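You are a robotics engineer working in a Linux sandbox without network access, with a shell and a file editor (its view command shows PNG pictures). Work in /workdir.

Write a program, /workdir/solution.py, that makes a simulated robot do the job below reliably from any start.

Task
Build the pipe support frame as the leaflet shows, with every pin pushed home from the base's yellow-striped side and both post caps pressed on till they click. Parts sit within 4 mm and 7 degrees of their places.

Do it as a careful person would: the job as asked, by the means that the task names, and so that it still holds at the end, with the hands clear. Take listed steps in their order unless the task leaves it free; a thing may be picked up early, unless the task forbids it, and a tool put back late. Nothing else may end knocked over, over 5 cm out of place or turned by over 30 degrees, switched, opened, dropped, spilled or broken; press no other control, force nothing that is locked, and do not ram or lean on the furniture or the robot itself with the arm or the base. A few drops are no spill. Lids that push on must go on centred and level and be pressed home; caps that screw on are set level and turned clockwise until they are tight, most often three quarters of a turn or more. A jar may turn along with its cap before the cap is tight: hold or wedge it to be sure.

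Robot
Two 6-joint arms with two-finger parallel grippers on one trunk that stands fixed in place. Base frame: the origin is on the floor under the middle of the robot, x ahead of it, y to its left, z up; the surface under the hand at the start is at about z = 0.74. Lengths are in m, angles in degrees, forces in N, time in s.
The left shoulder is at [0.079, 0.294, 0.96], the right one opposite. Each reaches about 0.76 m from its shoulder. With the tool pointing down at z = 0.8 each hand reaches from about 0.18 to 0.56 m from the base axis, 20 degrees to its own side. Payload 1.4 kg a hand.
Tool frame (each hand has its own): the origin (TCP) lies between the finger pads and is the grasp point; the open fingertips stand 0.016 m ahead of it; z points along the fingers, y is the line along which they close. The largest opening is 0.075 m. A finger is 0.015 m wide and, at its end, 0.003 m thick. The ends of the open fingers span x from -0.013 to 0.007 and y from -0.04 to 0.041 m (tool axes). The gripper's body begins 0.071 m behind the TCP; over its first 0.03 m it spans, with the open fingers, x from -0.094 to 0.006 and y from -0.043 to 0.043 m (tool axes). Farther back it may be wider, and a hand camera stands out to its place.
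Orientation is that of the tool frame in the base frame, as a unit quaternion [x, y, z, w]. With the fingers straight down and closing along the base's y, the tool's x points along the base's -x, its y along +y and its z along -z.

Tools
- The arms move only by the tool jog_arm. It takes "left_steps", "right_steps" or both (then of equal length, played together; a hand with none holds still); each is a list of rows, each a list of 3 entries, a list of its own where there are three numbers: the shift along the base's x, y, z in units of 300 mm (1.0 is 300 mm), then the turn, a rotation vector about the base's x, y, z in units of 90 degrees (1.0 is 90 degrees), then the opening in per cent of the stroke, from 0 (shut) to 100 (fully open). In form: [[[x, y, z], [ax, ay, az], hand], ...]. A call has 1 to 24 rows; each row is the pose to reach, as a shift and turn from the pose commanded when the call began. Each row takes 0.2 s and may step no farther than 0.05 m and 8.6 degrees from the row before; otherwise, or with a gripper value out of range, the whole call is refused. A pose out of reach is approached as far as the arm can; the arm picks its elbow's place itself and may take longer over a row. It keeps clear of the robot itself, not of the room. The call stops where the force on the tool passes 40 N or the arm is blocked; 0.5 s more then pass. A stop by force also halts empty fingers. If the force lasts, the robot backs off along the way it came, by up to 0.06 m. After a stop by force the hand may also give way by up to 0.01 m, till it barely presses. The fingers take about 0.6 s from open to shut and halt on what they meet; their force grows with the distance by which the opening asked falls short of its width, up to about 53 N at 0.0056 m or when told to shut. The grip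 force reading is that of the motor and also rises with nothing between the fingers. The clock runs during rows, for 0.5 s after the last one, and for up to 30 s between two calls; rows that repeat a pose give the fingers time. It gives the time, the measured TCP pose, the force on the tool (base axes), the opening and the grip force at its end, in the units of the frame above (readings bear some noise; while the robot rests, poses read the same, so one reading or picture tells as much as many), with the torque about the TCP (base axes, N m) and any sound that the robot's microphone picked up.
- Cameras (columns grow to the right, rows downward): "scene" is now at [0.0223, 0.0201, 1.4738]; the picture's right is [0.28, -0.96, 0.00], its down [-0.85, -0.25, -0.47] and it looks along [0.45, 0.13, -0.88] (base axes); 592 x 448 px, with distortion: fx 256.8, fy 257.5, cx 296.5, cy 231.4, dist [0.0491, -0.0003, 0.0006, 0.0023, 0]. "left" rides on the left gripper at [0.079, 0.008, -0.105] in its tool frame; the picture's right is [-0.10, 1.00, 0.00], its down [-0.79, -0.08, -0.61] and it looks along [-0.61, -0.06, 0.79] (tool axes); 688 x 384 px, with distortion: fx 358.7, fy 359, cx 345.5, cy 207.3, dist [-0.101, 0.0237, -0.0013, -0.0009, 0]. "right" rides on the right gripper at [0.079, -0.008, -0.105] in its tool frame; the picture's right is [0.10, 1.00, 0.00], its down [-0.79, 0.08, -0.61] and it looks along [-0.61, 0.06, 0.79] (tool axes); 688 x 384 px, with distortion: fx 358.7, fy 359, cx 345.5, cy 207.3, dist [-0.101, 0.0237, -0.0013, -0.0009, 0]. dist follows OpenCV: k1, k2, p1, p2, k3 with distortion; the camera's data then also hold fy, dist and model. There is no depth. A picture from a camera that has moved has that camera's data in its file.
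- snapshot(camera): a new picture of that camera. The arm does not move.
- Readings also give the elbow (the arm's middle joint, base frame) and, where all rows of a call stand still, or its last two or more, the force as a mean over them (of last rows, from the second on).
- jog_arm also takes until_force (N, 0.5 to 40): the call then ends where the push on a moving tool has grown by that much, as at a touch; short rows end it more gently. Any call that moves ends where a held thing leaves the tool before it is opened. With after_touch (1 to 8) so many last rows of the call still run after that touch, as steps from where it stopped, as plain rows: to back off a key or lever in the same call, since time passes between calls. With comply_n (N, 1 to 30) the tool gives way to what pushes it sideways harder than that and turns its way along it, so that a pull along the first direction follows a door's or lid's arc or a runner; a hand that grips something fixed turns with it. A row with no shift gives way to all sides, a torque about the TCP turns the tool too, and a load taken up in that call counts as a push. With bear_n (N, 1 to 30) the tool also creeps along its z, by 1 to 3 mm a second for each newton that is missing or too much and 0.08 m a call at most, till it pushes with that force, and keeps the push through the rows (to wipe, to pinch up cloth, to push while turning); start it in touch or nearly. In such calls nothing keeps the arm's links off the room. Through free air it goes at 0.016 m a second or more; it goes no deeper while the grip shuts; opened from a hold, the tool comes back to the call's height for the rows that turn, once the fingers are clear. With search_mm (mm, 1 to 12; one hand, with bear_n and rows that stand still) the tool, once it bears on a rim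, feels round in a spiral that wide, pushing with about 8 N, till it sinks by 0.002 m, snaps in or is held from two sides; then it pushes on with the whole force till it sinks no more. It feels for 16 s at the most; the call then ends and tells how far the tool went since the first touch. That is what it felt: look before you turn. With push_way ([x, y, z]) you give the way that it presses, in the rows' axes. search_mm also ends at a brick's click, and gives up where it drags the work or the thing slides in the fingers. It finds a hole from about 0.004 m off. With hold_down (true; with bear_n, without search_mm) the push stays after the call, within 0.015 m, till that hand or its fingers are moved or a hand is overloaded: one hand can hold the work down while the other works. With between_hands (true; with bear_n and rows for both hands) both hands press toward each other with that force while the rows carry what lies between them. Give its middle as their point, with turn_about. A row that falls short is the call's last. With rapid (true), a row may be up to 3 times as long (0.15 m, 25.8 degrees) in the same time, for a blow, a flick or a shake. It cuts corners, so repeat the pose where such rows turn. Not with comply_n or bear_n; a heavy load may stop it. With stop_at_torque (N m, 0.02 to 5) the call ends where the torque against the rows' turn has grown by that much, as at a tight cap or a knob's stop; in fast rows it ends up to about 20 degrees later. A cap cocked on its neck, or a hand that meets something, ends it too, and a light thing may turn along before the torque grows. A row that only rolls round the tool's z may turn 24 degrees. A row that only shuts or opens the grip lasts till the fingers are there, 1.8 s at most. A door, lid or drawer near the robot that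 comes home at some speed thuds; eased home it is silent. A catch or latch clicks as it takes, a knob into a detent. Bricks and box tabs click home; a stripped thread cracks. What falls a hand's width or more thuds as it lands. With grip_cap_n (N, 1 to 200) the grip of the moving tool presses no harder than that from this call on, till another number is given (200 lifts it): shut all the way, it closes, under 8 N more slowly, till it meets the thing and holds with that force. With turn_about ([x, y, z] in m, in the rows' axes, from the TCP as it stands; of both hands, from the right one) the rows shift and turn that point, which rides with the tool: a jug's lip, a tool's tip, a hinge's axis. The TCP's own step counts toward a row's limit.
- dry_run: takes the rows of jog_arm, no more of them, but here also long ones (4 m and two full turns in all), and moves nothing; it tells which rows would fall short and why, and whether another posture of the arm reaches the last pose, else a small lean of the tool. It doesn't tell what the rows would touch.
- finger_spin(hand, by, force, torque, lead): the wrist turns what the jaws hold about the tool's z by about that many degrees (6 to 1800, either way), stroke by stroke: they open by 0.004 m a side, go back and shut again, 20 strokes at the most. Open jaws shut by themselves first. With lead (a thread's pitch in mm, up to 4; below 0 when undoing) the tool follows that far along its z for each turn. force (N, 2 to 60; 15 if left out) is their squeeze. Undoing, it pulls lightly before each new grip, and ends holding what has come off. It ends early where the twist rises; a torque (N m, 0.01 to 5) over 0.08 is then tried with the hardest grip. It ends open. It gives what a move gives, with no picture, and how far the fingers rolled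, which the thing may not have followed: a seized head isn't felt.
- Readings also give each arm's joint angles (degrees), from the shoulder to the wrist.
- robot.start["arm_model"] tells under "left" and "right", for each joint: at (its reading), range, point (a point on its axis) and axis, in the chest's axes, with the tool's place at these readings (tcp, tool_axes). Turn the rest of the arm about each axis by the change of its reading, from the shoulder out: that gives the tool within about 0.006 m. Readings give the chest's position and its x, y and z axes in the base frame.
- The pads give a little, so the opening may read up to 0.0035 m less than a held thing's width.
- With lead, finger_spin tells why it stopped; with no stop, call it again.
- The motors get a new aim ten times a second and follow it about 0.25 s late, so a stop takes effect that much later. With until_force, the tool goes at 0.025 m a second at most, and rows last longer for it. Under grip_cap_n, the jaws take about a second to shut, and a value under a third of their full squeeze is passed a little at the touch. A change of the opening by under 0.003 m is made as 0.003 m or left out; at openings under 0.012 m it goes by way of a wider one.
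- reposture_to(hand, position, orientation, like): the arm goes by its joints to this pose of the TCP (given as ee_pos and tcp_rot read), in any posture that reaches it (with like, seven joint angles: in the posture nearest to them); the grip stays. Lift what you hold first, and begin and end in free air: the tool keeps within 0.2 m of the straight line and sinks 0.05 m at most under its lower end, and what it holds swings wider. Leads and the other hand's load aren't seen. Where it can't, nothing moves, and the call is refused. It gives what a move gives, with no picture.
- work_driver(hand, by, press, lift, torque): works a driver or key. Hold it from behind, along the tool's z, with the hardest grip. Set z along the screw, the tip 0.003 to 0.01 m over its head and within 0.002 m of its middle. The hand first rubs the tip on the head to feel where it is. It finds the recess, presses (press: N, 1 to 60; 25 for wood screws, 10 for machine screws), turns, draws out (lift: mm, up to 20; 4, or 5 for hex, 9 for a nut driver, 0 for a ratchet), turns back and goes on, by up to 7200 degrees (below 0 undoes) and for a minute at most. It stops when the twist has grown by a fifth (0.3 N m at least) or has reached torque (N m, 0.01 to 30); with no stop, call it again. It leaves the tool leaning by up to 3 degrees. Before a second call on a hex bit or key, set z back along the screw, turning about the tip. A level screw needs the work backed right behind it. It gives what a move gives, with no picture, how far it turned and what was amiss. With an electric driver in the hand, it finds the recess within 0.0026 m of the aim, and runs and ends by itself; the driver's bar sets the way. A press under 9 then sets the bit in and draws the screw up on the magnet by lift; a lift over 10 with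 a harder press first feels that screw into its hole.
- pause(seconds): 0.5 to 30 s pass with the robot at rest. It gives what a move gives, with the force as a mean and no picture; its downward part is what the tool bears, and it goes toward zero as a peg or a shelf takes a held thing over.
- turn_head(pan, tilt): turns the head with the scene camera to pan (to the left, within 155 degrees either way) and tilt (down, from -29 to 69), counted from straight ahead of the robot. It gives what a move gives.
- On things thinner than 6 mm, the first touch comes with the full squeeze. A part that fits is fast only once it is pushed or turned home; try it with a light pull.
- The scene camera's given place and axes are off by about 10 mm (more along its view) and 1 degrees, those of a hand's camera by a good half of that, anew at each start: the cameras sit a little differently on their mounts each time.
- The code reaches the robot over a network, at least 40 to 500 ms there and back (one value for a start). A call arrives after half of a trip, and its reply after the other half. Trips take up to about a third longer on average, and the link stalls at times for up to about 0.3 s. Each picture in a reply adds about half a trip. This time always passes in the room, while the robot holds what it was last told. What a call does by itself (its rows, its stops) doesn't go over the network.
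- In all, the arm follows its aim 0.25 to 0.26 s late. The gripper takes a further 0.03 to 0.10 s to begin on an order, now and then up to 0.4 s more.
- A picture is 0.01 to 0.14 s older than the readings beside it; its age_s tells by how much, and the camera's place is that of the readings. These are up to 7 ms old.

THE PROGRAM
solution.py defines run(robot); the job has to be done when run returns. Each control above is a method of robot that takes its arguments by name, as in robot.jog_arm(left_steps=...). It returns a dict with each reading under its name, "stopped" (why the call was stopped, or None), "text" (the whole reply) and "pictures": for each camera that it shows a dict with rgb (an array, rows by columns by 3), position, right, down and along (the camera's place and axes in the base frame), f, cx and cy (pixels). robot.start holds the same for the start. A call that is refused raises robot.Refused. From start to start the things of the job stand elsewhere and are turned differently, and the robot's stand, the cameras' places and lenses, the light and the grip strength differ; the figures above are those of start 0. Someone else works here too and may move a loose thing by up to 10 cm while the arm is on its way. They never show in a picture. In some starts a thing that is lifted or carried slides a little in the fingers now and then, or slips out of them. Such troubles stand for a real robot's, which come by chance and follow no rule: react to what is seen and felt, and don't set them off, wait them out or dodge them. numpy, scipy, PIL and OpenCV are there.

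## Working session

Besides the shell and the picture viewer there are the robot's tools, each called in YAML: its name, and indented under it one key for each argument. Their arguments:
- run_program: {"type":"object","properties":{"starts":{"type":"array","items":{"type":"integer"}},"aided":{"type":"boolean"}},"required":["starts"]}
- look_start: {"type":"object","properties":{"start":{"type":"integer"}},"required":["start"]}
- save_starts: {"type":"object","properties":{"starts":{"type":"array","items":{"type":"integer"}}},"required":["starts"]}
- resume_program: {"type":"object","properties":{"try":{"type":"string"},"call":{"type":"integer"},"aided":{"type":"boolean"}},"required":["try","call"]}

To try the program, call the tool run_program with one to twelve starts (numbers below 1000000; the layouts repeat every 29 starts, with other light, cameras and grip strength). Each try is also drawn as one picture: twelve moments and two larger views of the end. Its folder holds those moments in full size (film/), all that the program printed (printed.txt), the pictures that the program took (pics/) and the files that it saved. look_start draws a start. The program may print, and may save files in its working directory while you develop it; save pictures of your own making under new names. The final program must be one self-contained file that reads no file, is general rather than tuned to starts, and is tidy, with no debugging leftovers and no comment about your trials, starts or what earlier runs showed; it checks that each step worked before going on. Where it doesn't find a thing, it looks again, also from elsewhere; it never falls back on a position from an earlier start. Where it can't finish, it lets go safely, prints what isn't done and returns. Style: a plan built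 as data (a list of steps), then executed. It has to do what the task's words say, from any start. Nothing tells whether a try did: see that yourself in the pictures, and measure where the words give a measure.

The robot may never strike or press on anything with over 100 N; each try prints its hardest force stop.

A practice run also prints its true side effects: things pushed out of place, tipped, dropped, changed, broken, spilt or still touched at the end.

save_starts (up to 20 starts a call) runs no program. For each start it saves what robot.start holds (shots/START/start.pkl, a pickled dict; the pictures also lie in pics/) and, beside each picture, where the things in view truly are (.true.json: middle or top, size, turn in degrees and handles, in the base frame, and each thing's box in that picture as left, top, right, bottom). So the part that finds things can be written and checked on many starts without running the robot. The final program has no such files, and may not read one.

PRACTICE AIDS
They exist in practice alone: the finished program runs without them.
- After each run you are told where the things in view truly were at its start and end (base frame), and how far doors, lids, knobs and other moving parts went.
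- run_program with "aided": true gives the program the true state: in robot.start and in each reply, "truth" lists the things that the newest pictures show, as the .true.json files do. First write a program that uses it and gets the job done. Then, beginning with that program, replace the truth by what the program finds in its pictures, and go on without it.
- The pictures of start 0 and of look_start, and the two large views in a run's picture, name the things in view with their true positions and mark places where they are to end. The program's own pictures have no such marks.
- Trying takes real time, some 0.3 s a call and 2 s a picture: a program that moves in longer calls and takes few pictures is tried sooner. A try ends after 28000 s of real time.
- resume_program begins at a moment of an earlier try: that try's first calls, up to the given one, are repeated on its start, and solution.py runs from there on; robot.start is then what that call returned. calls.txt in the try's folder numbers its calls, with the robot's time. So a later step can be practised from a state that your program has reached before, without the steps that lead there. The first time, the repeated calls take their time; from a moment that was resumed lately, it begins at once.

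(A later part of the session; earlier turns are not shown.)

```bash
cd /workdir && cat src/50_arm.py src/55_bench.py
```

```text
# ---------------------------------------------------------------- an arm

class Setback(Exception):
    """A step didn't go as planned; it may be tried again."""


WOBBLE = spread(0.6, 0.1)
MARGIN = 0.025


class Arm:
    """One arm. Its poses are true ones: the belief holds the flaws by which its readings differ."""

    def __init__(self, bench, name, side):
        self.bench, self.belief, self.name, self.side = bench, bench.belief, name, side
        rest = rest_frames(side)
        self.links = np.array([rest[0], *(inverse(rest[:-1]) @ rest[1:])])
        self.limbs = [(joint, apply(inverse(rest[joint]) @ shift(y=0.3 * side), beads(a, b, 0.7 * radius) * MM), radius * MM)
                      for joint, a, b, radius in LIMBS]
        self.reading = self.aim = self.joints = self.width = self.load = None
        self.opening = STROKE
        self.belief.set((self, 0), np.eye(4), spread(14, (1, 1, 0.6)))
        for joint, offset in enumerate((0.7, 0.7, 3.5, 3, 3), start=1):
            self.belief.set((self, joint), np.eye(4), spread(0.6, (0.1, 0.1, offset)))
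        self.belief.set((self, "wobble"), np.eye(4), WOBBLE)
        self.belief.set((self, "camera"), MOUNTS[name], spread((3.5, 3.5, 7), 0.6))

    def take_in(self, reply):
        self.reading = pose(reply[self.name + "_ee_pos"], Rotation.from_quat(reply[self.name + "_tcp_rot"]).as_matrix())
        self.width = reply[self.name + "_width"] / MM
        before, self.joints = self.joints, joints_for(self.side, self.reading[None])[0]
        if before is not None:
            self.belief.fade((self, "wobble"), np.exp(-np.linalg.norm(self.joints - before) / 15), WOBBLE)

    def guess(self):
        """The tool's pose."""
        guess = self.belief.fixed(np.eye(4))
        for joint, angle in enumerate(self.joints - REST):
            guess = guess @ self.links[joint] @ self.belief[self, joint] @ spin(EZ, angle)
        return guess @ self.belief[self, "wobble"] @ self.links[6]

    def camera(self):
        return self.guess() @ self.belief[self, "camera"]

    def frames(self, joints):
        means = self.belief.means
        flawed = [self.links[joint] @ means[self, joint] for joint in range(6)]
        return chain(flawed + [means[self, "wobble"] @ self.links[6]], joints)

    @property
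    def tool(self):
        return self.frames(self.joints)[0, 6]

    def readings(self, joints):
        return chain(self.links, joints)[:, 6]

    def solve(self, tools):
        """The joint readings at which the tool truly takes these poses."""
        shape, tools = tools.shape[:-2], tools.reshape(-1, 4, 4)
        joints = joints_for(self.side, tools)
        for _ in range(5):
            joints = joints_for(self.side, self.readings(joints) @ inverse(self.frames(joints)[:, 6]) @ tools)
        return joints.reshape(*shape, 6)

    def clouds(self, joints, opening=None, laden=True):
        """The arm, its hand and its load at these postures, as Obstacles.room takes them."""
        frames = self.frames(joints)
        clouds = [(frames[:, joint], points, radius) for joint, points, radius in self.limbs]
        clouds.append((frames[:, 6], hand_skin(self.width if opening is None else opening), 0))
        if self.load and laden:
            clouds.append((frames[:, 6] @ self.belief.means[self.load], self.load.shape.skin, 0))
        return clouds

    def bodies(self, joints=None):
        """The arm and its hand as boxes, as Obstacles takes them."""
        frames = self.frames(self.joints if joints is None else joints)[0]
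        bodies = [(frames[6], hand_shape(round(self.width)).bulk)]
        for joint, points, radius in self.limbs:
            along = points[-1] - points[0]
            turn = Rotation.align_vectors([along], [EZ])[0].as_matrix()
            bulk = [(-radius, radius), (-radius, radius), (-radius, np.linalg.norm(along) + radius)]
            bodies.append((frames[joint] @ pose(points[0], turn), np.array([bulk])))
        return bodies

    def rate(self, sweeps, obstacles, opening=None, least=2.5 * MM, ample=10 * MM, laden=False):
        """What each of some runs of tool poses costs in nearness to obstacles and joint limits; inf if it can't be."""
        joints = self.solve(sweeps)
        slack = joint_slack(joints).min(axis=1)
        cost, reached = np.full(len(sweeps), np.inf), slack > 3
        if reached.any():
            room = obstacles.room(self.clouds(joints[reached].reshape(-1, 6), opening, laden))
            room = room.reshape(reached.sum(), -1).min(axis=1)
            tight = np.clip((ample - room) / (ample - least), 0, None)
            cost[reached] = np.where(room > least, 3 * tight ** 2 + np.clip(1.5 - slack[reached] / 8, 0, None) ** 2, np.inf)
        return cost

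    def rows(self, readings):
        """jog_arm's rows that lead through these readings."""
        turns = Rotation.from_matrix(readings[:, :3, :3] @ self.aim[:3, :3].T).as_rotvec() / (90 * DEG)
        moves = (readings[:, :3, 3] - self.aim[:3, 3]) / 0.3
        return [[move.tolist(), turn.tolist(), 100 * self.opening / STROKE] for move, turn in zip(moves, turns)]

    def swing(self, goal):
        """Straight in joint angles to a posture."""
        for count in itertools.count(1):
            path = self.readings(np.linspace(self.joints, goal, count + 1))
            if all(distance < 0.03 and angle < 6.5 for distance, angle in map(gap, path, path[1:])):
                return self.bench.jog({self: path[1:]})

    def glide(self, goal, pace=10, touching=False):
        """In a straight line to a pose, at pace mm a row."""
        start = self.frames(joints_for(self.side, self.aim[None]))[0, 6]
        joints = self.solve(line_between(start, goal, pace, 4))
        if joint_slack(joints[-1]) < min(0.5, joint_slack(self.joints)):
            raise Setback(f"the {self.name} hand can't reach")
        return self.bench.jog({self: self.readings(joints)}, touching)

    def settle(self, goal, within=0.6):
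        """Glides to a pose again and again till the joints' friction lets the tool rest within so many mm."""
        for _ in range(6):
            distance, angle = gap(self.tool, goal)
            if distance < within * MM and angle < 0.7 * within:
                break
            self.glide(goal)

    def travel(self, goal):
        """To a pose, on a way that keeps clear of everything known."""
        ends = np.array([self.joints, self.solve(goal)])
        if joint_slack(ends[1]) < 1:
            raise Setback(f"the {self.name} hand can't reach")
        obstacles = self.bench.obstacles(self)
        rooms = obstacles.room(self.clouds(ends))
        tools = np.array([self.tool, goal])
        raised = [shift(z=up) @ tool @ shift(z=-back) @ spin(EY, -pitch) for tool in tools
                  for up in (0, 0.04, 0.1, 0.16) for back in (0, 0.05, 0.1) for pitch in (0, 25)]
        hints = self.solve(np.array(raised))
        for margin in self.bench.caution * MARGIN * np.array([1, 0.6, 0.35]):
            def spare(joints):
                away = np.linalg.norm((joints[:, None] - ends) * LEVERS, axis=2)
                needed = np.minimum(rooms - 0.3 * np.abs(rooms) - 0.5 * MM + 0.1 * away, margin).min(axis=1)
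                return obstacles.room(self.clouds(joints)) - needed

            route = find_route(*ends, hints, spare, self.bench.rng)
            if route is not None:
                for corner in route:
                    self.swing(corner)
                return
        raise Setback(f"the {self.name} hand finds no free way")

    def withdraw(self):
        """Backs the open hand straight off whatever lies between or before its fingers."""
        obstacles = self.bench.obstacles(self)
        for length in (0.06, 0.04, 0.02):
            sweeps = ways_out(self.tool[None], length)[0, :, 1:]
            cost = self.rate(sweeps, obstacles, least=-4 * MM, ample=20 * MM)
            if np.isfinite(cost.min()):
                self.glide(sweeps[cost.argmin(), -1])
                return

    def set_grip(self, opening, touching=False):
        self.opening = min(opening, STROKE)
        self.bench.jog({self: np.array([self.aim] * 4)}, touching)


def ways_out(tools, length):
    """For each tool pose, three straight runs away from it: backwards, upwards and between the two."""
    back = -tools[:, None, :3, 2]
    ways = unit(back + np.array([0, 1, 100])[:, None] * EZ)
    return shifts(ways[:, :, None] * np.array([0, 0.25, 0.55, 1])[:, None] * length) @ tools[:, None, None]


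# ---------------------------------------------------------------- the bench: things, arms and cameras

FIT_FLOOR = spread(0.3, 0.1)
SUPPORT = {"base": 0.5, "post": 0.5, "bar": 0.5, "pin": 0.5, "cradle": 0.55, "cap": 0.55, "rack": 0.4, "holder": 0.4,
           "leaflet": 0.5}


def size_of(cov):
    """How far off, in m, a point some 2 cm from a pose's origin may be."""
    return np.sqrt(np.diag(cov) @ [1, 1, 1, 4e-4, 4e-4, 4e-4] / 3)


class Thing:
    """A thing on the bench. The belief holds its pose in its parent's axes: an arm's, the base's, or the room's."""

    def __init__(self, kind):
        self.kind, self.shape, self.parent = kind, SHAPES[kind], None

    @property
    def loose(self):
        return self.parent is None and self.kind in GRIPS


class Bench:
    def __init__(self, robot):
        self.robot, self.belief, self.rng = robot, Belief(), np.random.default_rng(0)
        self.things, self.keep_out, self.caution = [], [], 1.6
        self.arms = [Arm(self, "left", 1), Arm(self, "right", -1)]
        self.lenses = {}
        self.belief.set("scene", np.eye(4), spread((6, 6, 11), 0.9))
        for arm in self.arms:
            arm.take_in(robot.start)
            arm.aim = arm.reading
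            near_enough = Fit(arm.reading, np.diag([1 / 0.007 ** 2] * 3 + [0] * 3))
            self.belief.learn(arm.guess(), near_enough, FIT_FLOOR)

    def other(self, arm):
        return self.arms[arm is self.arms[0]]

    def of_kind(self, kind):
        return [thing for thing in self.things if thing.kind == kind]

    def guess(self, thing):
        if isinstance(thing, Arm):
            return thing.guess()
        return self.guess(thing.parent) @ self.belief[thing] if thing.parent else self.belief[thing]

    def place(self, thing):
        if isinstance(thing, Arm):
            return thing.tool
        return self.place(thing.parent) @ self.belief.means[thing] if thing.parent else self.belief.means[thing]

    def put(self, thing, parent, place, cov):
        """From now on the thing stands at place in its parent's axes."""
        for arm in self.arms:
            arm.load = thing if arm is parent else None if arm.load is thing else arm.load
        thing.parent = parent
        self.belief.set(thing, place, cov)
        if thing not in self.things:
            self.things.append(thing)
        return thing

    def obstacles(self, arm=None, but=(), more=(), arms=True):
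        """All that the arm has to keep clear of, but for some things, and with more bodies."""
        bodies = [(self.place(thing), thing.shape.bulk) for thing in self.things
                  if thing not in but and (arm is None or thing.parent is not arm)]
        others = self.other(arm).bodies() if arm and arms else []
        return Obstacles([(np.eye(4), ROOM), *self.keep_out, *bodies, *others, *more])

    def jog(self, paths, touching=False):
        """Leads arms through equally long runs of readings. Unless touching, they count as having arrived."""
        for first in range(0, len(next(iter(paths.values()))), 22):
            pieces = {arm: path[first:first + 22] for arm, path in paths.items()}
            reply = self.robot.jog_arm(**{arm.name + "_steps": arm.rows(piece) for arm, piece in pieces.items()})
            for arm in self.arms:
                arm.take_in(reply)
            for arm, piece in pieces.items():
                short = any(key.startswith(arm.name + " hand out of reach") for key in reply)
                arm.aim = piece[-1] if touching and not (reply["stopped"] or short) else arm.reading
            if reply["stopped"]:
                raise Setback(reply["stopped"])
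        return reply

    # ------------------------------------------------------------ seeing

    def snap(self, arm=None):
        """A picture by a hand's camera, or by the scene camera."""
        name = arm.name if arm else "scene"
        picture = self.lenses[name] = Picture(self.robot.snapshot(camera=name)["pictures"][name], arm)
        return picture

    def eye(self, picture):
        return picture.arm.camera() if picture.arm else self.belief.fixed(picture.given) @ self.belief["scene"]

    def screens(self, arm, but=()):
        """What may stand between the arm's camera and a thing, other than its own hand."""
        found = [(self.place(thing), thing.shape.solids, 0.8 * MM) for thing in self.things if thing not in but]
        for other in self.arms:
            if other is not arm:
                limbs = other.bodies()[1:]
                found.append((other.tool, hand_solids(round(other.width)), 3 * MM))
                found += [(place, [Solid(list(itertools.product(*bulk[0])))], 0) for place, bulk in limbs]
        return found + [(np.eye(4), [STAND], 3 * MM)]

    def screen_off(self, picture, camera, screens, place, shape, slack=0.0):
        """Tells the picture which of the screens may hide a shape at place from a camera."""
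        back = inverse(camera)
        picture.blockers = []
        if picture.arm:
            hand = inverse(self.belief.means[picture.arm, "camera"])
            picture.blockers.append((hand, hand_solids(round(picture.arm.width)), 1.2 * MM))
        target = apply(back @ place, shape.skin)
        seen = picture.project(target)
        low, high, far = seen.min(axis=0) - 8 - slack, seen.max(axis=0) + 8 + slack, target[:, 2].max()
        for where, solids, margin in screens:
            corners = apply(back @ where, np.vstack([solid.corners for solid in solids]))
            pixels = picture.project(corners)
            if corners[:, 2].min() < far and corners[:, 2].max() > 0 and (
                    corners[:, 2].min() < 0.02 or ((pixels.max(axis=0) > low) & (pixels.min(axis=0) < high)).all()):
                picture.blockers.append((back @ where, solids, margin))

    def match(self, picture, thing, slack=0):
        """Fits a thing in a picture; slack is the covariance of a move that it may have made."""
        eye = self.eye(picture)
        guess = eye.inverse() @ self.guess(thing)
        self.screen_off(picture, eye.mean, self.screens(picture.arm, [thing]), self.place(thing), thing.shape, 40)
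        return fit(picture, thing.shape, guess.mean, self.belief.doubt(guess) + FIT_FLOOR + slack)

    def measure(self, picture, thing, slack=None):
        """Refines a thing's pose from a picture. Gives None if too little of it is in view, else whether it is there."""
        found, moved = self.match(picture, thing), False
        if slack is not None:
            wide = self.match(picture, thing, slack)
            moved = wide.points >= 12 and wide.support > found.support + 0.1
            found = wide if moved else found
        if found.points < 12:
            return None
        if found.support < SUPPORT[thing.kind] or found.surprise > 30:
            return False
        if moved:
            self.belief.loosen(thing, slack)
        self.belief.learn(self.eye(picture).inverse() @ self.guess(thing), found, FIT_FLOOR)
        return True

    def measure_hand(self, picture):
        """Learns from the fingers in a picture how the camera sits on the hand."""
        arm = picture.arm
        guess, picture.blockers = self.belief[arm, "camera"].inverse(), []
        found = fit(picture, hand_shape(round(arm.width)), guess.mean, self.belief.doubt(guess) + FIT_FLOOR, 4)
        if found.support > 0.5:
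            self.belief.learn(guess, found, spread((0.7, 0.3, 1.2), 0.3))

    def look(self, arm, things, slack=None):
        """Takes a picture and measures the things in it, in their order; gives those that were seen."""
        picture = self.snap(arm)
        return [thing for thing in things if self.measure(picture, thing, slack)]

    def viewpoints(self, arm, point, distances, more=()):
        """Tool poses, free to take, from which the arm's camera has a point in the part that the fingers leave open."""
        mount = self.belief.means[arm, "camera"]
        yaws = np.arange(-100, 101, 25) - 25 * arm.side + self.rng.uniform(-12, 12)
        tools = np.array([pose(point) @ tool_turn(yaw, pitch) @ pose(-apply(mount, unit([0, -0.22, 1]) * distance))
                          for yaw in yaws for pitch in (-15, 0, 15, 30, 45) for distance in distances])
        margin = self.caution * 0.018
        cost = arm.rate(tools[:, None], self.obstacles(arm, more=more), least=margin, ample=margin + 0.01, laden=True)
        return tools[np.isfinite(cost)]

    def best_view(self, arm, point, things, wanted, more=()):
        """The tool pose from which a look at the things leaves least doubt about the wanted guesses."""
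        tools = self.viewpoints(arm, point, (0.17, 0.23, 0.31), more)
        tools = tools[self.rng.permutation(len(tools))[:36]]
        picture, mount = self.lenses[arm.name], self.belief.means[arm, "camera"]
        guesses = [self.guess(thing) for thing in things]
        screens = [self.screens(arm, [thing]) for thing in things]
        here, best = arm.joints, (np.inf, None)
        for tool, joints in zip(tools, arm.solve(tools)):
            arm.joints = joints
            eye = arm.camera().inverse()
            arm.joints = here
            slopes, noises = [], []
            for thing, guess, screen in zip(things, guesses, screens):
                self.screen_off(picture, tool @ mount, screen, guess.mean, thing.shape)
                outline = Outline(picture, thing.shape, (eye @ guess).mean)
                if len(outline.at) >= 20:
                    jacobian = outline.jacobian()
                    slopes.append((eye @ guess).slope)
                    noises.append(np.linalg.inv((jacobian.T * outline.trust) @ jacobian + np.eye(6)) + FIT_FLOOR)
            if slopes:
                left = [self.belief.doubt_after(guess, np.vstack(slopes), block_diag(*noises)) for guess in wanted]
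                score = max(map(size_of, left)) * (1 + 0.3 * np.linalg.norm((joints - here) * LEVERS))
                best = min(best, (score, tool), key=lambda pair: pair[0])
        return best[1]
```

```bash
cd /workdir && cat src/60_grips.py src/70_build.py
```

```text
# ---------------------------------------------------------------- ways to hold the parts, and their places

PAD = np.array([-1, 0, 6]) * MM


class Grips:
    """The ways to hold a kind of part: the tool's poses in its axes, its widths there (mm) and their costs.

    Each way comes from a spot (point in mm, turn of the jaws, width, cost) and a lean about the line
    along which the jaws close. The twins are the turns that leave the part looking the same.
    """

    def __init__(self, spots, leans, best_lean, twins, cants=(0,)):
        ways = [(pose(np.array(point) * MM) @ tool_turn(turn, lean) @ pose(-PAD), width,
                 cost + ((abs(lean) - best_lean) / 50) ** 2) for point, turn, width, cost in spots for lean in leans]
        self.holds, self.widths, self.costs = map(np.array, zip(*ways))
        self.twins, self.cants = np.array(twins), np.array(cants)


def turns_about(axis, count):
    return [spin(axis, 360 * i / count) for i in range(count)]


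CANTS = 0, -9, 9, -18, 18
GRIPS = {
    "post": Grips([((0, 0, z), 0, 30, cost) for z, cost in ((168, 0), (148, 0), (117, 0.2), (85, 0.5))],
                  range(-90, 91, 10), 20, turns_about(EZ, 4)),
    "bar": Grips([((x, 0, 18), 0, 30, (x / 35) ** 2) for x in (-58, -40, -30, -15, 15, 30, 40, 58)],
                 range(-40, 41, 8), 0, turns_about(EZ, 2), CANTS),
    "pin": Grips([((x, 0, 5), 0, 18, cost) for x, cost in ((-33, 0), (-36, 0.5))],
                 range(20, 51, 5), 35, turns_about(EX, 36)),
    "cradle": Grips([((0, 0, 20), 0, 39, 0), ((0, 0, 27), 90, 44, 0.3)], range(-60, 61, 10), 10, turns_about(EZ, 2), CANTS),
    "cap": Grips([((0, 0, 18), 0, 36, 0)], range(-60, 61, 10), 10, turns_about(EZ, 4), CANTS),
}


@dataclass(eq=False)
class Slot:
    """A part's place in the base's axes. It slides in by `travel` (m) along `way`, led by the parts in `led_by`."""
    name: str
    kind: str
    place: np.ndarray
    way: np.ndarray
    travel: float
    led_by: tuple = ()
    part: Thing = None


def post_slot(side):
    return Slot(f"{SIDES[side]} post", "post", shift(side * POST_X * MM, 0, PLATE * MM), -EZ, (SOCKET_TOP - PLATE) * MM)


def pin_slot(post, hole):
    in_socket = PLATE + hole < SOCKET_TOP
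    face = SOCKET_HALF if in_socket else POST_HALF
    place = post.place @ shift(0, (-face - PIN_SHOULDER) * MM, hole * MM) @ spin(EZ, 90)
    return Slot(f"pin at {hole} mm in the {post.name}", "pin", place, EY, (PIN_TIP - PIN_SHOULDER) * MM,
                () if in_socket else (post,))


def bar_slot(name, posts, hole):
    return Slot(f"{name} crossbar", "bar", shift(z=(PLATE + hole + HOLE) * MM), -EZ, (POST_LENGTH - hole - HOLE) * MM, posts)


def cradle_slot(bar):
    place = bar.place @ shift(z=(BAR_HEIGHT - CRADLE_LEGS) * MM)
    return Slot(f"cradle on the {bar.name}", "cradle", place, -EZ, CRADLE_LEGS * MM, (bar,))


def cap_slot(post):
    place = post.place @ shift(z=(POST_LENGTH - CAP_PLUG) * MM)
    return Slot(f"cap on the {post.name}", "cap", place, -EZ, CAP_PLUG * MM, (post,))


SIDES = {-1: "left", 1: "right"}


def leaflet_slots():
    """The places in the order in which the leaflet fills them."""
    posts = tuple(post_slot(side) for side in SIDES)
    lower, upper = (bar_slot(name, posts, hole) for name, hole in zip(("lower", "upper"), RINGED_HOLES))
    return [*posts,
            *(pin_slot(post, POST_HOLES[0]) for post in posts),
            *(pin_slot(post, RINGED_HOLES[0]) for post in posts),
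            lower,
            cradle_slot(lower),
            *(pin_slot(post, RINGED_HOLES[1]) for post in posts),
            upper,
            cradle_slot(upper),
            *(cap_slot(post) for post in posts)]


HOVER = 0.012
PLAY = 14


def by_width(grips, chosen, rate):
    """Costs for the chosen ways to hold, rated in groups of one width; inf for the others."""
    costs = None
    for width in np.unique(grips.widths[chosen]):
        group = np.flatnonzero(chosen & (grips.widths == width))
        found = rate(grips.holds[group], width)
        costs = np.full((len(chosen), *found.shape[1:]), np.inf) if costs is None else costs
        costs[group] = found
    return costs


def pick_sweeps(place, holds, grips):
    """Tool poses up from a part at place, by hold, twin, cant, way out and distance."""
    tools = place @ grips.twins @ holds[:, None]
    axes = unit(np.cross(tools[..., :3, 1], EZ))
    turns = Rotation.from_rotvec((axes[:, :, None] * grips.cants[:, None] * DEG).reshape(-1, 3)).as_matrix()
    canted = np.repeat(tools[:, :, None], len(grips.cants), axis=2).reshape(-1, 4, 4) @ pose(PAD)
    canted[:, :3, :3] = turns @ canted[:, :3, :3]
    return ways_out(canted @ pose(-PAD), 0.05).reshape(*tools.shape[:2], len(grips.cants), 3, 4, 4, 4)


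def pick_costs(arm, kind, place, obstacles, chosen):
    """What it costs to take a part from place, by hold, twin, cant and way in."""
    grips = GRIPS[kind]

    def rate(holds, width):
        sweeps = pick_sweeps(place, holds, grips)
        cost = np.full(sweeps.shape[:4], np.inf)
        level = np.abs(sweeps[:, :, 0, 0, 0, 2, 1]) < 0.3
        live = level[..., None] & (joint_slack(joints_for(arm.side, sweeps[:, :, :, 0, 0].reshape(-1, 4, 4))) > -8
                                   ).reshape(cost.shape[:3])
        if live.any():
            cost[live] = arm.rate(sweeps[live].reshape(-1, 4, 4, 4), obstacles, width + PLAY).reshape(-1, 3)
        askew = sweeps[:, :, 0, 0, 0, 2, 1] * 8
        return cost + (askew ** 2)[..., None, None] + (grips.cants[:, None] / 9.0) ** 2

    return by_width(grips, chosen, rate)


def put_sweeps(goals, way, travel, holds):
    """Tool poses from a part's goals back out of its place, by hold, goal and distance."""
    backs = shifts(-way * np.r_[np.linspace(0, travel, 2 + int(travel / 0.03)), travel + HOVER][:, None])
    return backs @ (goals @ holds[:, None])[:, :, None]


def put_costs(arm, kind, goal, way, travel, obstacles, chosen):
    """What it costs to bring a part to goal, by hold and twin."""
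    grips = GRIPS[kind]

    def rate(holds, width):
        sweeps = put_sweeps(goal @ grips.twins, way, travel, holds)
        return arm.rate(sweeps.reshape(-1, *sweeps.shape[2:]), obstacles, width + 8).reshape(sweeps.shape[:2])

    return by_width(grips, chosen, rate)


# ---------------------------------------------------------------- handling the parts

ON_TABLE = spread((1, 1, 0.2), (0.05, 0.05, 1))
NUDGED = spread((25, 25, 0.3), (0.05, 0.05, 12))
SHOVED = spread((2, 2, 0.01), (0.01, 0.01, 1))
NOSES = {"post": [(0, 0, 0)], "pin": [(PIN_TIP, 0, 0)], "bar": [(-POST_X, 0, 0), (POST_X, 0, 0)],
         "cradle": [(0, 0, 0)], "cap": [(0, 0, 0)]}
SURE = {"post": 1.3 * MM, "pin": 0.9 * MM, "bar": 0.5 * MM, "cradle": 0.7 * MM, "cap": 0.5 * MM}
SEATED = {"post": spread((0.7, 0.7, 1), (0.8, 0.8, 1.5)), "pin": spread((3, 0.7, 0.7), (0.1, 1.5, 1.5)),
          "bar": spread((1, 1, 1.5), (2, 0.5, 0.5)), "cradle": spread((1.5, 1, 1.5), (2, 1, 2)),
          "cap": spread((1, 1, 2.5), (2, 2, 2))}


@dataclass
class Grasp:
    """A way to take a part: the indices are those of pick_costs."""
    cost: float
    arm: Arm
    part: Thing
    hold: int
    twin: int
    cant: int
    way: int


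class Handler:
    """Takes parts up and puts them down."""

    def __init__(self, bench):
        self.bench, self.belief = bench, bench.belief

    def park(self, arm):
        goal = shift(0.16, 0.5 * arm.side, 1.0) @ tool_turn(60 * arm.side, 10)
        if gap(arm.tool, goal)[0] > 0.03:
            arm.travel(goal)

    def choose(self, part, put, but=()):
        """The cheapest grasp of a part, given what each arm's holds cost where it is to go, or None."""
        best = None
        for arm, costs in put.items():
            if np.isfinite(costs).any():
                obstacles = self.bench.obstacles(arm, but, arms=False)
                total = pick_costs(arm, part.kind, self.bench.place(part), obstacles, np.isfinite(costs))
                total += (costs + GRIPS[part.kind].costs)[:, None, None, None]
                if total.min() < (best.cost if best else np.inf):
                    best = Grasp(total.min(), arm, part, *np.unravel_index(total.argmin(), total.shape))
        return best

    def costs_at(self, part, goal, way, travel, but=()):
        """What each arm's holds cost if they are to bring a part to goal."""
        every = np.ones(len(GRIPS[part.kind].holds), bool)
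        return {arm: put_costs(arm, part.kind, goal, way, travel, self.bench.obstacles(arm, [part, *but], arms=False),
                               every).min(axis=1) for arm in self.bench.arms}

    def approach(self, grasp):
        """The tool's poses from the grasp outwards."""
        grips = GRIPS[grasp.part.kind]
        sweeps = pick_sweeps(self.bench.place(grasp.part), grips.holds[[grasp.hold]], grips)
        return sweeps[0, grasp.twin, grasp.cant, grasp.way]

    def take(self, grasp):
        """Checks that the part is still there, grips it and lifts it."""
        arm, part, grips = grasp.arm, grasp.part, GRIPS[grasp.part.kind]
        self.park(self.bench.other(arm))
        arm.opening = STROKE
        arm.travel(self.approach(grasp)[3])
        before = self.bench.place(part)
        self.belief.loosen(part, ON_TABLE)
        if not self.bench.look(arm, [part], NUDGED if part.kind != "pin" else None):
            raise Setback(f"the {part.kind} isn't where it was")
        distance, angle = gap(before, self.bench.place(part))
        if distance > 0.012 or angle > 8:
            raise Setback(f"the {part.kind} has moved")
        arm.opening = grips.widths[grasp.hold] + PLAY
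        arm.glide(self.approach(grasp)[3])
        arm.glide(self.approach(grasp)[2])
        if self.bench.look(arm, [part]) == []:
            print("no second look")
        arm.glide(self.approach(grasp)[1])
        arm.settle(self.approach(grasp)[0], 1.0)
        arm.set_grip(0, touching=True)
        if abs(arm.width - grips.widths[grasp.hold]) > 5:
            raise Setback(f"the {part.kind} isn't between the fingers ({arm.width})")
        hold = grips.holds[grasp.hold]
        to_part = adjoint(hold)
        self.bench.put(part, arm, inverse(hold), to_part @ spread((2, 0.6, 2), (1, 2, 1)) @ to_part.T)
        arm.glide(shift(z=0.02) @ arm.tool, 5)
        for lift in (0.04, 0.02):
            goal = shift(z=lift) @ arm.tool
            if joint_slack(arm.solve(goal)) > 2:
                arm.glide(goal)
                break
        self.check_load(arm)

    def check_load(self, arm, picture=None):
        """Measures how the load sits in the fingers, where it may have slid."""
        to_part = adjoint(inverse(self.belief.means[arm.load]))
        self.belief.loosen(arm.load, to_part @ spread((0.5, 0.05, 0.5), (0.1, 0.5, 0.1)) @ to_part.T)
        slid = to_part @ spread((6, 0.5, 6), (1, 8, 1)) @ to_part.T
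        seen = self.bench.measure(picture or self.bench.snap(arm), arm.load, slid)
        if seen is False:
            print("load not seen")


class Builder(Handler):
    """Builds the frame."""

    def __init__(self, bench, slots):
        super().__init__(bench)
        self.slots, self.base = slots, None

    def goal(self, slot):
        """Where the slot truly is, going by the parts that lead to it."""
        place = slot.place
        leaders = [self.belief.means[leader.part] for leader in slot.led_by]
        if len(leaders) == 1:
            place = leaders[0] @ inverse(slot.led_by[0].place) @ place
        elif leaders:
            left, right = (apply(leader, POST_LENGTH * MM * EZ) for leader in leaders)
            turn = np.arctan2(*(right - left)[1::-1])
            place = pose((*(left + right)[:2] / 2, place[2, 3]), EZ * turn)
        return self.bench.place(self.base) @ place

    def way(self, slot):
        return self.bench.place(self.base)[:3, :3] @ slot.way

    def fetch(self, slot):
        """Takes up a part for the slot; gives the arm that holds it."""
        parts = [part for part in self.bench.of_kind(slot.kind) if part.loose]
        put = self.costs_at(parts[0], self.goal(slot), self.way(slot), slot.travel)
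        grasps = [grasp for grasp in (self.choose(part, put) for part in parts) if grasp]
        if not grasps:
            raise Setback(f"no {slot.kind} can be taken")
        goal = self.goal(slot)[:3, 3]
        grasp = min(grasps, key=lambda g: g.cost + 3 * np.linalg.norm(self.bench.place(g.part)[:3, 3] - goal))
        self.take(grasp)
        return grasp.arm

    def tool_for(self, arm, slot, twin, short):
        """The tool's pose with its load short of home by so many m."""
        return pose(-self.way(slot) * short) @ self.goal(slot) @ twin @ inverse(self.belief.means[arm.load])

    def best_twin(self, arm, slot):
        twins, hold = GRIPS[slot.kind].twins, inverse(self.belief.means[arm.load])
        sweeps = put_sweeps(self.goal(slot) @ twins, self.way(slot), slot.travel, hold[None])[0]
        cost = arm.rate(sweeps, self.bench.obstacles(arm, arms=False), arm.width + 8, least=0)
        if np.isinf(cost.min()):
            raise Setback(f"the {slot.kind} sits badly in the fingers")
        return twins[(cost + 0.3 * np.abs(sweeps[:, 0, 2, 1])).argmin()]

    def leaders(self, slot):
        return [leader.part for leader in slot.led_by] or [self.base]

    def misfits(self, arm, slot):
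        """For each nose of the load, the guess of how it stands to the nearest part that it is to meet."""
        found = []
        for nose in NOSES[slot.kind]:
            here = self.bench.guess(arm.load) @ pose(np.array(nose) * MM)
            leader = min(self.leaders(slot), key=lambda part: gap(self.bench.place(part), here.mean)[0])
            there = self.bench.guess(leader)
            found.append((there @ (inverse(there.mean) @ here.mean)).inverse() @ here)
        return found

    def doubt_at_mouth(self, arm, slot):
        across = np.eye(6)
        along = self.bench.place(arm.load)[:3, :3].T @ self.way(slot)
        across[:3, :3] -= 0.7 * np.outer(along, along)
        return max(size_of(across @ self.belief.doubt(guess) @ across.T) for guess in self.misfits(arm, slot))

    def watch(self, eye, arm, slot):
        """A look at the load and at what it is to meet."""
        picture = self.bench.snap(eye)
        for thing in dict.fromkeys([self.base, *self.leaders(slot)]):
            self.bench.measure(picture, thing)
        if eye is arm:
            self.check_load(arm, picture)
        else:
            self.bench.measure(picture, arm.load)

    def line_up(self, arm, slot, twin):
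        """Holds the load just before the slot's mouth, with the other hand's camera helping where need be."""
        helper = self.bench.other(arm)
        self.watch(arm, arm, slot)
        arm.settle(self.tool_for(arm, slot, twin, slot.travel + 6 * MM), 1.5)
        self.watch(arm, arm, slot)
        for _ in range(3):
            print("  doubt", round(self.doubt_at_mouth(arm, slot) / MM, 2))
            if self.doubt_at_mouth(arm, slot) < SURE[slot.kind]:
                break
            misfits = self.misfits(arm, slot)
            worst = int(np.argmax([size_of(self.belief.doubt(guess)) for guess in misfits]))
            point = apply(self.bench.place(arm.load), np.array(NOSES[slot.kind][worst]) * MM)
            later = arm.bodies(arm.solve(self.tool_for(arm, slot, twin, 0)))
            view = self.bench.best_view(helper, point, [arm.load, *self.leaders(slot)], misfits, later)
            if view is None:
                break
            helper.opening = STROKE
            helper.travel(view)
            self.watch(helper, arm, slot)
        arm.settle(self.tool_for(arm, slot, twin, slot.travel + 3 * MM))

    def feed(self, arm, slot, twin):
        """Slides the load in, in short steps at the mouth; gives how far short of home it stays."""
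        way, trim = self.way(slot), np.zeros(3)
        near = slot.travel - np.arange(-0.5, 10, 2.5) * MM
        steps = np.r_[near, beads(near[-1], 0, 0.012)[1:], -np.arange(2, 20, 2) * MM]
        for short in steps:
            goal = self.tool_for(arm, slot, twin, short)
            reply = arm.glide(pose(trim) @ goal, 4, touching=True)
            miss = (goal - arm.tool)[:3, 3]
            lag = miss @ way
            print(f"  short {short / MM:.1f} lag {lag / MM:.1f} side {((miss - lag * way) / MM).round(1)} F {reply[arm.name + '_wrist_force']}",
                  [(k, v) for k, v in reply.items() if "sound" in k or "hear" in k])
            if lag > (4 if slot.kind not in ("pin", "cap") else 9) * MM:
                break
            if short > slot.travel - 1 * MM:
                trim += 0.6 * (miss - lag * way)
        arm.glide(pose(trim - way * (lag - 0.5 * MM)) @ goal, 4, touching=True)
        return short + lag

    def release(self, arm, slot):
        part = arm.load
        arm.set_grip(arm.width + 9)
        self.bench.put(part, self.base, inverse(self.bench.place(self.base)) @ self.goal(slot), SEATED[slot.kind])
        slot.part = part
        self.belief.loosen(self.base, SHOVED)
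        arm.withdraw()

    def inspect(self, arm, slot):
        """Looks at the part in a slot; gives its offset from home."""
        wanted = [self.belief[slot.part]]
        arm.opening = STROKE
        point = self.bench.place(slot.part)[:3, 3] + (0.12 * EZ if slot.kind == "post" else 0)
        view = self.bench.best_view(arm, point, [slot.part, self.base, *[s.part for s in slot.led_by]], wanted)
        arm.travel(view)
        self.bench.look(arm, [self.base, *[s.part for s in self.slots if s.part]])
        return step_between(slot.place, self.belief.means[slot.part])

    def mount(self, slot):
        arm = self.fetch(slot)
        twin = self.best_twin(arm, slot)
        arm.travel(self.tool_for(arm, slot, twin, slot.travel + HOVER))
        for _ in range(3):
            self.line_up(arm, slot, twin)
            short = self.feed(arm, slot, twin)
            if short < slot.travel - 7 * MM:
                break
            arm.glide(self.tool_for(arm, slot, twin, slot.travel + HOVER))
        else:
            raise Setback("doesn't go in")
        self.park(self.bench.other(arm))
        self.release(arm, slot)
        off = self.inspect(arm, slot)
        print(slot.name, "off", (off[:3] / MM).round(1), (off[3:] / DEG).round(1))

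    def calibrate(self):
        """Lets each hand's camera look at the bench from unlike postures, which shows the flaws of its arm."""
        for arm in self.bench.arms:
            self.park(self.bench.other(arm))
            rack = max(self.bench.of_kind("rack"), key=lambda thing: arm.side * self.bench.place(thing)[1, 3])
            visited = []
            for target in (self.base, self.base, rack, self.base, rack, self.base):
                tools = self.bench.viewpoints(arm, self.bench.place(target)[:3, 3], (0.3, 0.38))
                joints = arm.solve(tools)
                if visited:
                    novelty = np.linalg.norm(joints[:, None] - visited, axis=2).min(axis=1)
                else:
                    novelty = -np.linalg.norm(joints - arm.joints, axis=1)
                arm.travel(tools[novelty.argmax()])
                visited.append(arm.joints)
                picture = self.bench.snap(arm)
                if len(visited) < 3:
                    self.bench.measure_hand(picture)
                if self.bench.measure(picture, target):
                    for thing in self.bench.things:
                        if thing is not target and thing.kind != "leaflet":
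                            self.bench.measure(picture, thing)
        self.bench.caution = 1
```

```bash
cd /workdir && cat tools/tail.py tools/show.py tools/sim.py tools/dev.py tools/build.sh; ls runs; ls runs/010*
```

```text
# ---- development only
import pickle, time, traceback
np.set_printoptions(precision=2, suppress=True, linewidth=200)
KIND={'frame base':'base','frame post':'post','frame crossbar':'bar','frame pin':'pin','pipe cradle':'cradle','post cap':'cap'}
CALLS=[]; NOTES=[]; FITS=[]
def note(*a): NOTES.append(f'[{len(CALLS)}] '+' '.join(str(x) for x in a))
class Logged:
    def __init__(s,robot): s.robot=robot; s.start=robot.start; s.Refused=robot.Refused; s.truth={}
    def __getattr__(s,name):
        def call(**kw):
            r=getattr(s.robot,name)(**kw); CALLS.append((name,kw,r))
            extra=[l for l in r['text'].split('\n') if any(w in l for w in ('sound','click','heard','stop','reach','thud','left the'))and not l.startswith('stops so far')]
            if extra: note('!!',extra)
            return r
        return call
def true_pose(t):
    k=KIND[t['name']]
    if k=='pin': return pose(t['centre'],EZ*(t['yaw']+90)*DEG)
    return pose((*t['centre'][:2],t['foot_top_z'][0]),EZ*t['yaw']*DEG)
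def mmdeg(s): return np.r_[s[:3]/MM,s[3:]/DEG].round(1)
_match=Bench.match
def match(self,picture,thing,slack=0):
    eye=self.eye(picture); prior=(eye.inverse()@self.guess(thing)).mean
    f=_match(self,picture,thing,slack)
    if f.points>=12:
        FITS.append(dict(call=len(CALLS)-1,kind=thing.kind,prior=prior,place=f.place,support=f.support,points=f.points,surprise=f.surprise,wide=np.ndim(slack)>0,held=isinstance(thing.parent,Arm),eye=picture.arm and picture.arm.name,blockers=[(p,[x.corners for x in so],m) for p,so,m in picture.blockers]))
        note('   fit',picture.arm and picture.arm.name,thing.kind,'held' if isinstance(thing.parent,Arm) else '','wide' if np.ndim(slack) else '',f'n{f.points} sup {f.support:.2f} sur {f.surprise:.1f}',mmdeg(step_between(prior,f.place)))
    return f
Bench.match=match
def traced(cls,name,show=lambda *a:''):
    old=getattr(cls,name)
    def new(self,*a,**k):
        note(name,show(self,*a)); return old(self,*a,**k)
    setattr(cls,name,new)
traced(Arm,'travel',lambda s,g:f'{s.name} {g[:3,3].round(3).tolist()}')
traced(Handler,'take',lambda s,g:f'{g.arm.name} {g.part.kind} cost {g.cost:.1f} hold {g.hold} {(GRIPS[g.part.kind].holds[g.hold]@pose(PAD))[:3,3]*1000} lean {np.degrees(np.arccos(-GRIPS[g.part.kind].holds[g.hold][2,2])):.0f} twin {g.twin} cant {g.cant} way {g.way}')
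traced(Builder,'mount',lambda s,sl:'======== '+sl.name)
_print=print
def print(*a): note(*a)
def aided_survey(b):
    bench=b.bench; robot=bench.robot; rng=np.random.default_rng(1)
    for arm in bench.arms: arm.glide(shift(z=max(0,0.99-arm.tool[2,3]))@arm.tool); arm.swing(arm.solve(shift(0.16,0.5*arm.side,1.0)@tool_turn(60*arm.side,10)))
    robot.turn_head(pan=0,tilt=58)
    bench.snap(); T=CALLS[-1][2]['truth']
    for t in T:
        if t['name'] in KIND:
            k=KIND[t['name']]; n=0 if k=='pin' else 1
            bench.put(Thing(k),None,nudge(true_pose(t),n*np.r_[rng.normal(size=2)*0.003,0,0,0,rng.normal()*2*DEG]),spread((5,5,0.3),(0.1,0.1,3)))
        if t['name']=='leaflet':
            bench.put(Thing('leaflet'),None,pose((*t['centre'][:2],TABLE),EZ*(t['yaw']+90)*DEG)@shift(-0.0965)@spin(EY,LEAFLET_LEAN),spread(5,1))
    P=np.array([bench.place(p)[:3,3] for p in bench.of_kind('pin')])
    for s in(1,-1):
        c=np.median(P[P[:,1]*s>0],axis=0)*[1,1,0]+[0,0,TABLE]
        bench.put(Thing('rack'),None,pose(c),spread((5,5,0.3),(0.1,0.1,1)))
        bench.put(Thing('holder'),None,pose(c+[0.13,-s*0.066,0]),spread((8,8,0.3),(0.1,0.1,1)))
    b.base=bench.of_kind('base')[0]
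    for arm in bench.arms: bench.lenses[arm.name]=Picture(robot.start['pictures'][arm.name],arm)
def dump():
    slim=[(n,k,{a:v for a,v in r.items()}) for n,k,r in CALLS]
    pickle.dump(dict(calls=slim,fits=FITS),open('log.pkl','wb')); open('notes.txt','w').write('\n'.join(NOTES)+'\n')
def run(robot):
    t0=time.process_time()
    try:
        b=Builder(Bench(Logged(robot)),leaflet_slots())
        aided_survey(b); b.calibrate()
        for slot in b.slots: b.mount(slot)
    except Exception: note(traceback.format_exc()); _print(traceback.format_exc()[-500:])
    finally: _print('cpu',time.process_time()-t0); dump()
"show.py RUN cols call[:kind] ... : overlays of the fits (green fitted, magenta prior)"
from dev import *
import pickle
def runlog(run): return pickle.load(open(glob.glob(f'/workdir/runs/{int(run):03d}_*/log.pkl' if run.isdigit() else f'/workdir/runs/{run}/log.pkl')[0],'rb'))
def picture_of(L,call):
    name,kw,r=L['calls'][call]; return Picture(r['pictures'][kw['camera']])
def with_blockers(pic,f): pic.blockers=[(p,[Solid(c) for c in so],m) for p,so,m in f['blockers']]; return pic
if __name__=='__main__':
    L=runlog(sys.argv[1]); ims=[]; cols=int(sys.argv[2]); W=1500//cols
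    for a in sys.argv[3:]:
        call,_,kind=a.partition(':'); call=int(call)-1; pic=picture_of(L,call)
        fs=[f for f in L['fits'] if f['call']==call and (not kind or f['kind']==kind.rstrip('!'))]
        flip=L['calls'][call][1]['camera']!='scene'
        if kind and fs:
            f=max(fs,key=lambda f:f['support']+f['held']); with_blockers(pic,f)
            im=draw(pic,[(SHAPES[f['kind']],f['place'])]+([(SHAPES[f['kind']],f['prior'])] if kind[-1]=='!' else []),size=(W,W*3//4),flip=flip,scale=4)
        else:
            im=pic.rgb[:,:,::-1].copy(); im=cv2.resize(im,None,fx=2,fy=2,interpolation=cv2.INTER_CUBIC)
            for f in fs:
                if not f['wide']:
                    for p in Outline(with_blockers(pic,f),SHAPES[f['kind']],f['place']).pixels: cv2.circle(im,tuple(int(round(v)) for v in (p+.5)*2-.5),1,(0,255,0) if f['support']>.5 else (0,0,255),-1)
            im=cv2.resize(im,(W,W*im.shape[0]//im.shape[1]),interpolation=cv2.INTER_AREA); im=im[::-1,::-1].copy() if flip else im
        cv2.putText(im,a,(3,14),0,.5,(0,255,255)); ims.append(im)
    mont(ims,'/workdir/view/a.png',cols,1)
from dev import *
import pickle,json,time
import lay
KIND={'frame base':'base','frame post':'post','frame crossbar':'bar','frame pin':'pin','pipe cradle':'cradle','post cap':'cap'}
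class FakeRobot:
    class Refused(Exception): pass
    def __init__(s,n): s.start=pickle.load(open(f'/workdir/shots/{n}/start.pkl','rb'))
def empty(n=0):
    b=Bench(FakeRobot(n)); b.caution=1
    for a in b.arms: a.joints=a.solve(shift(.16,.5*a.side,1.0)@tool_turn(60*a.side,0))
    return b
import glob,sys,os
sys.path.insert(0,'/workdir/tools')
import lg, kin
from mont import mont
for _f in sorted(glob.glob('/workdir/src/[0-8]*.py')): exec(compile(open(_f).read(),_f,'exec'))
np.set_printoptions(precision=2,suppress=True,linewidth=170)
def tpose(t):
    z={'frame pin':t['centre'][2]}.get(t['name'],t['foot_top_z'][0])
    return pose((*t['centre'][:2],z),EZ*t['yaw']*DEG)
def draw(pic,items,scale=3,crop=True,pad=25,size=None,flip=True):
    im=cv2.resize(pic.rgb[:,:,::-1],None,fx=scale,fy=scale,interpolation=cv2.INTER_CUBIC)
    im=(255*(im/255.)**0.8).astype(np.uint8); allp=[]
    for k,(shape,place) in enumerate(items):
        o=Outline(pic,shape,place); allp.append(o.pixels)
        for p in o.pixels: cv2.circle(im,tuple(int(round(v)) for v in ((p+.5)*scale-.5)*8),8 if scale>=2 else 4,[(0,255,0),(255,0,255),(0,255,255),(255,255,0)][k%4],-1,cv2.LINE_AA,3)
    A=np.vstack(allp) if allp else []
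    if crop and len(A):
        lo=np.maximum(A.min(0)-pad,0)*scale; hi=(A.max(0)+pad)*scale
        im=im[int(lo[1]):int(hi[1]),int(lo[0]):int(hi[0])]
    if size: 
        s=min(size[0]/im.shape[1],size[1]/im.shape[0]); im=cv2.resize(im,None,fx=s,fy=s,interpolation=cv2.INTER_AREA)
    return im[::-1,::-1].copy() if flip else im
def mmdeg(s): return np.r_[s[:3]/MM,s[3:]/DEG]
#!/bin/bash
cat /workdir/src/[0-9]*.py "$@" > /workdir/solution.py
002_start1
004_start0
005_start8
006_start26
006_start37
006_start8
007_start8
008_start8
009_start26
010_start13
calls.txt
film
film.png
log.pkl
notes.txt
pics
printed.txt
solution.py
```

```bash
cd /workdir && export OMP_NUM_THREADS=1 OPENBLAS_NUM_THREADS=1 && grep -n "====\| off " runs/010_start13/notes.txt; sed -n '/==== pin at 30 mm in the left/,/==== pin at 30 mm in the right/p' runs/010_start13/notes.txt | cut -c1-150
```

```text
151:[45] mount ======== left post
181:[85] left post off [-0.3 -0.2  0.8] [0.1 0.1 0.8]
182:[85] mount ======== right post
213:[126] right post off [-0.  -0.3  0. ] [-0. -0. -1.]
214:[126] mount ======== pin at 30 mm in the left post
246:[169] pin at 30 mm in the left post off [-5.2  0.3 -0.9] [-0.   1.4 -2.8]
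247:[169] mount ======== pin at 30 mm in the right post
290:[223] pin at 30 mm in the right post off [0. 0. 0.] [ 0. -0.  0.]
291:[223] mount ======== pin at 65 mm in the left post
343:[280] pin at 65 mm in the left post off [-1.   0.9  0.7] [-0.1 -2.4  1. ]
344:[280] mount ======== pin at 65 mm in the right post
381:[317] pin at 65 mm in the right post off [-1.3  0.7  0.4] [ 0.1 -1.5  1.6]
382:[317] mount ======== lower crossbar
426:[363] lower crossbar off [-0.5 -1.  -0.1] [-1.4  0.1  0. ]
427:[363] mount ======== cradle on the lower crossbar
463:[405] cradle on the lower crossbar off [-0.5  0.2 -0.4] [-2.2  0.1 -0.3]
464:[405] mount ======== pin at 135 mm in the left post
517:[460] pin at 135 mm in the left post off [-1.4  0.7  0.4] [ 0.  -2.4 -1.6]
518:[460] mount ======== pin at 135 mm in the right post
560:[500] pin at 135 mm in the right post off [-1.6 -0.1  0.6] [-0.  -2.8 -0.4]
561:[500] mount ======== upper crossbar
600:[548] upper crossbar off [-0.3 -0.8 -0.3] [-1.1 -0.   0.1]
601:[548] mount ======== cradle on the upper crossbar
638:[588] cradle on the upper crossbar off [-0.4  0.  -0.4] [-2.2  0.2  0.2]
639:[588] mount ======== cap on the left post
693:[637] cap on the left post off [ 0.7 -0.3  1.8] [-0.3 -1.8 -1.4]
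694:[637] mount ======== cap on the right post
754:[689] cap on the right post off [0.1 0.3 3. ] [ 4.5 -0.6  1.8]
[126] mount ======== pin at 30 mm in the left post
[126] take left pin cost 2.0 hold 9 [-36.   0.   5.] lean 30 twin 0 cant 0 way 0
[126] travel right [0.16, -0.5, 1.0]
[130] travel left [0.323, 0.329, 0.817]
[132]    fit left pin   n168 sup 0.65 sur 2.1 [-0.1  0.8  0.   0.   0.2  0.9]
[135]    fit left pin   n164 sup 0.64 sur 17.0 [-0.7 -0.9  0.5 -0.   0.1 -0.8]
[142]    fit left pin held  n74 sup 0.60 sur 5.8 [-3.9  1.3  1.6  0.2  0.4  1.1]
[142]    fit left pin held wide n63 sup 0.61 sur 1.0 [-4.4  0.7  1.1  0.2  1.5  0.3]
[142] travel left [0.337, 0.217, 0.787]
[145]    fit left base   n263 sup 0.61 sur 7.3 [-0.8  0.2  0.7 -0.2  0.1 -0.5]
[145]    fit left pin held  n74 sup 0.61 sur 3.0 [-0.5 -0.4  0.4 -0.  -0.1 -0.4]
[145]    fit left pin held wide n77 sup 0.61 sur 0.4 [-0.8 -0.5  0.5 -0.1  0.  -0.6]
[147]    fit left base   n258 sup 0.63 sur 17.6 [ 2.6  1.1 -0.3 -0.  -0.1 -0.5]
[147]    fit left pin held  n80 sup 0.65 sur 6.2 [-0.7 -0.   1.2  0.  -1.2 -0.1]
[147]    fit left pin held wide n81 sup 0.66 sur 0.1 [-1.4  0.1  1.5  0.  -1.2 -0.1]
[147]   doubt 0.47
[154]   short 50.5 lag -0.6 side [-0.1 -0.7 -0.1] F [-2.7, 0.5, 2.3] []
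[155]   short 48.0 lag -0.4 side [-0.1 -0.7  0.2] F [-3.3, 2.6, 3.7] []
[156]   short 45.5 lag -0.7 side [-0.1 -0.9  0.1] F [-3.2, 1.3, 1.0] []
[157]   short 43.0 lag -0.1 side [-0.1 -0.8  0.1] F [-2.9, 1.5, 0.2] []
[158]   short 40.5 lag -0.1 side [-0.1 -0.8 -0.4] F [-3.0, 1.6, 2.2] []
[159]   short 30.4 lag -0.7 side [-0.1 -1.  -0.2] F [-3.0, 0.0, 2.9] []
[160]   short 20.2 lag -0.7 side [-0.1 -1.1 -0.1] F [-1.8, 1.1, 0.9] []
[161]   short 10.1 lag 0.1 side [-0.1 -1.4 -0.1] F [-1.9, 1.5, 0.7] []
[162]   short 0.0 lag 5.5 side [-0.1 -0.8 -0.5] F [-7.8, 7.3, 5.2] []
[163]   short -2.0 lag 7.4 side [-0.  -0.5 -0.5] F [-9.8, 8.2, 7.0] []
[164]   short -4.0 lag 9.1 side [-0.  -0.2 -0.5] F [-11.7, 10.5, 8.9] []
[167] travel left [0.421, 0.29, 0.843]
[169]    fit left base   n244 sup 0.66 sur 0.9 [ 0.8 -0.7 -0.5  0.  -0.   0.1]
[169]    fit left post   n172 sup 0.82 sur 8.7 [-0.8  0.4  0.4  0.  -0.1 -0.7]
[169]    fit left post   n134 sup 0.68 sur 2.0 [ 0.1 -0.4  0.1 -0.2  0.   0.3]
[169]    fit left pin   n92 sup 0.74 sur 9.5 [-5.3  0.6 -1.1 -0.   1.4 -2.7]
[169] pin at 30 mm in the left post off [-5.2  0.3 -0.9] [-0.   1.4 -2.8]
[169] mount ======== pin at 30 mm in the right post
```

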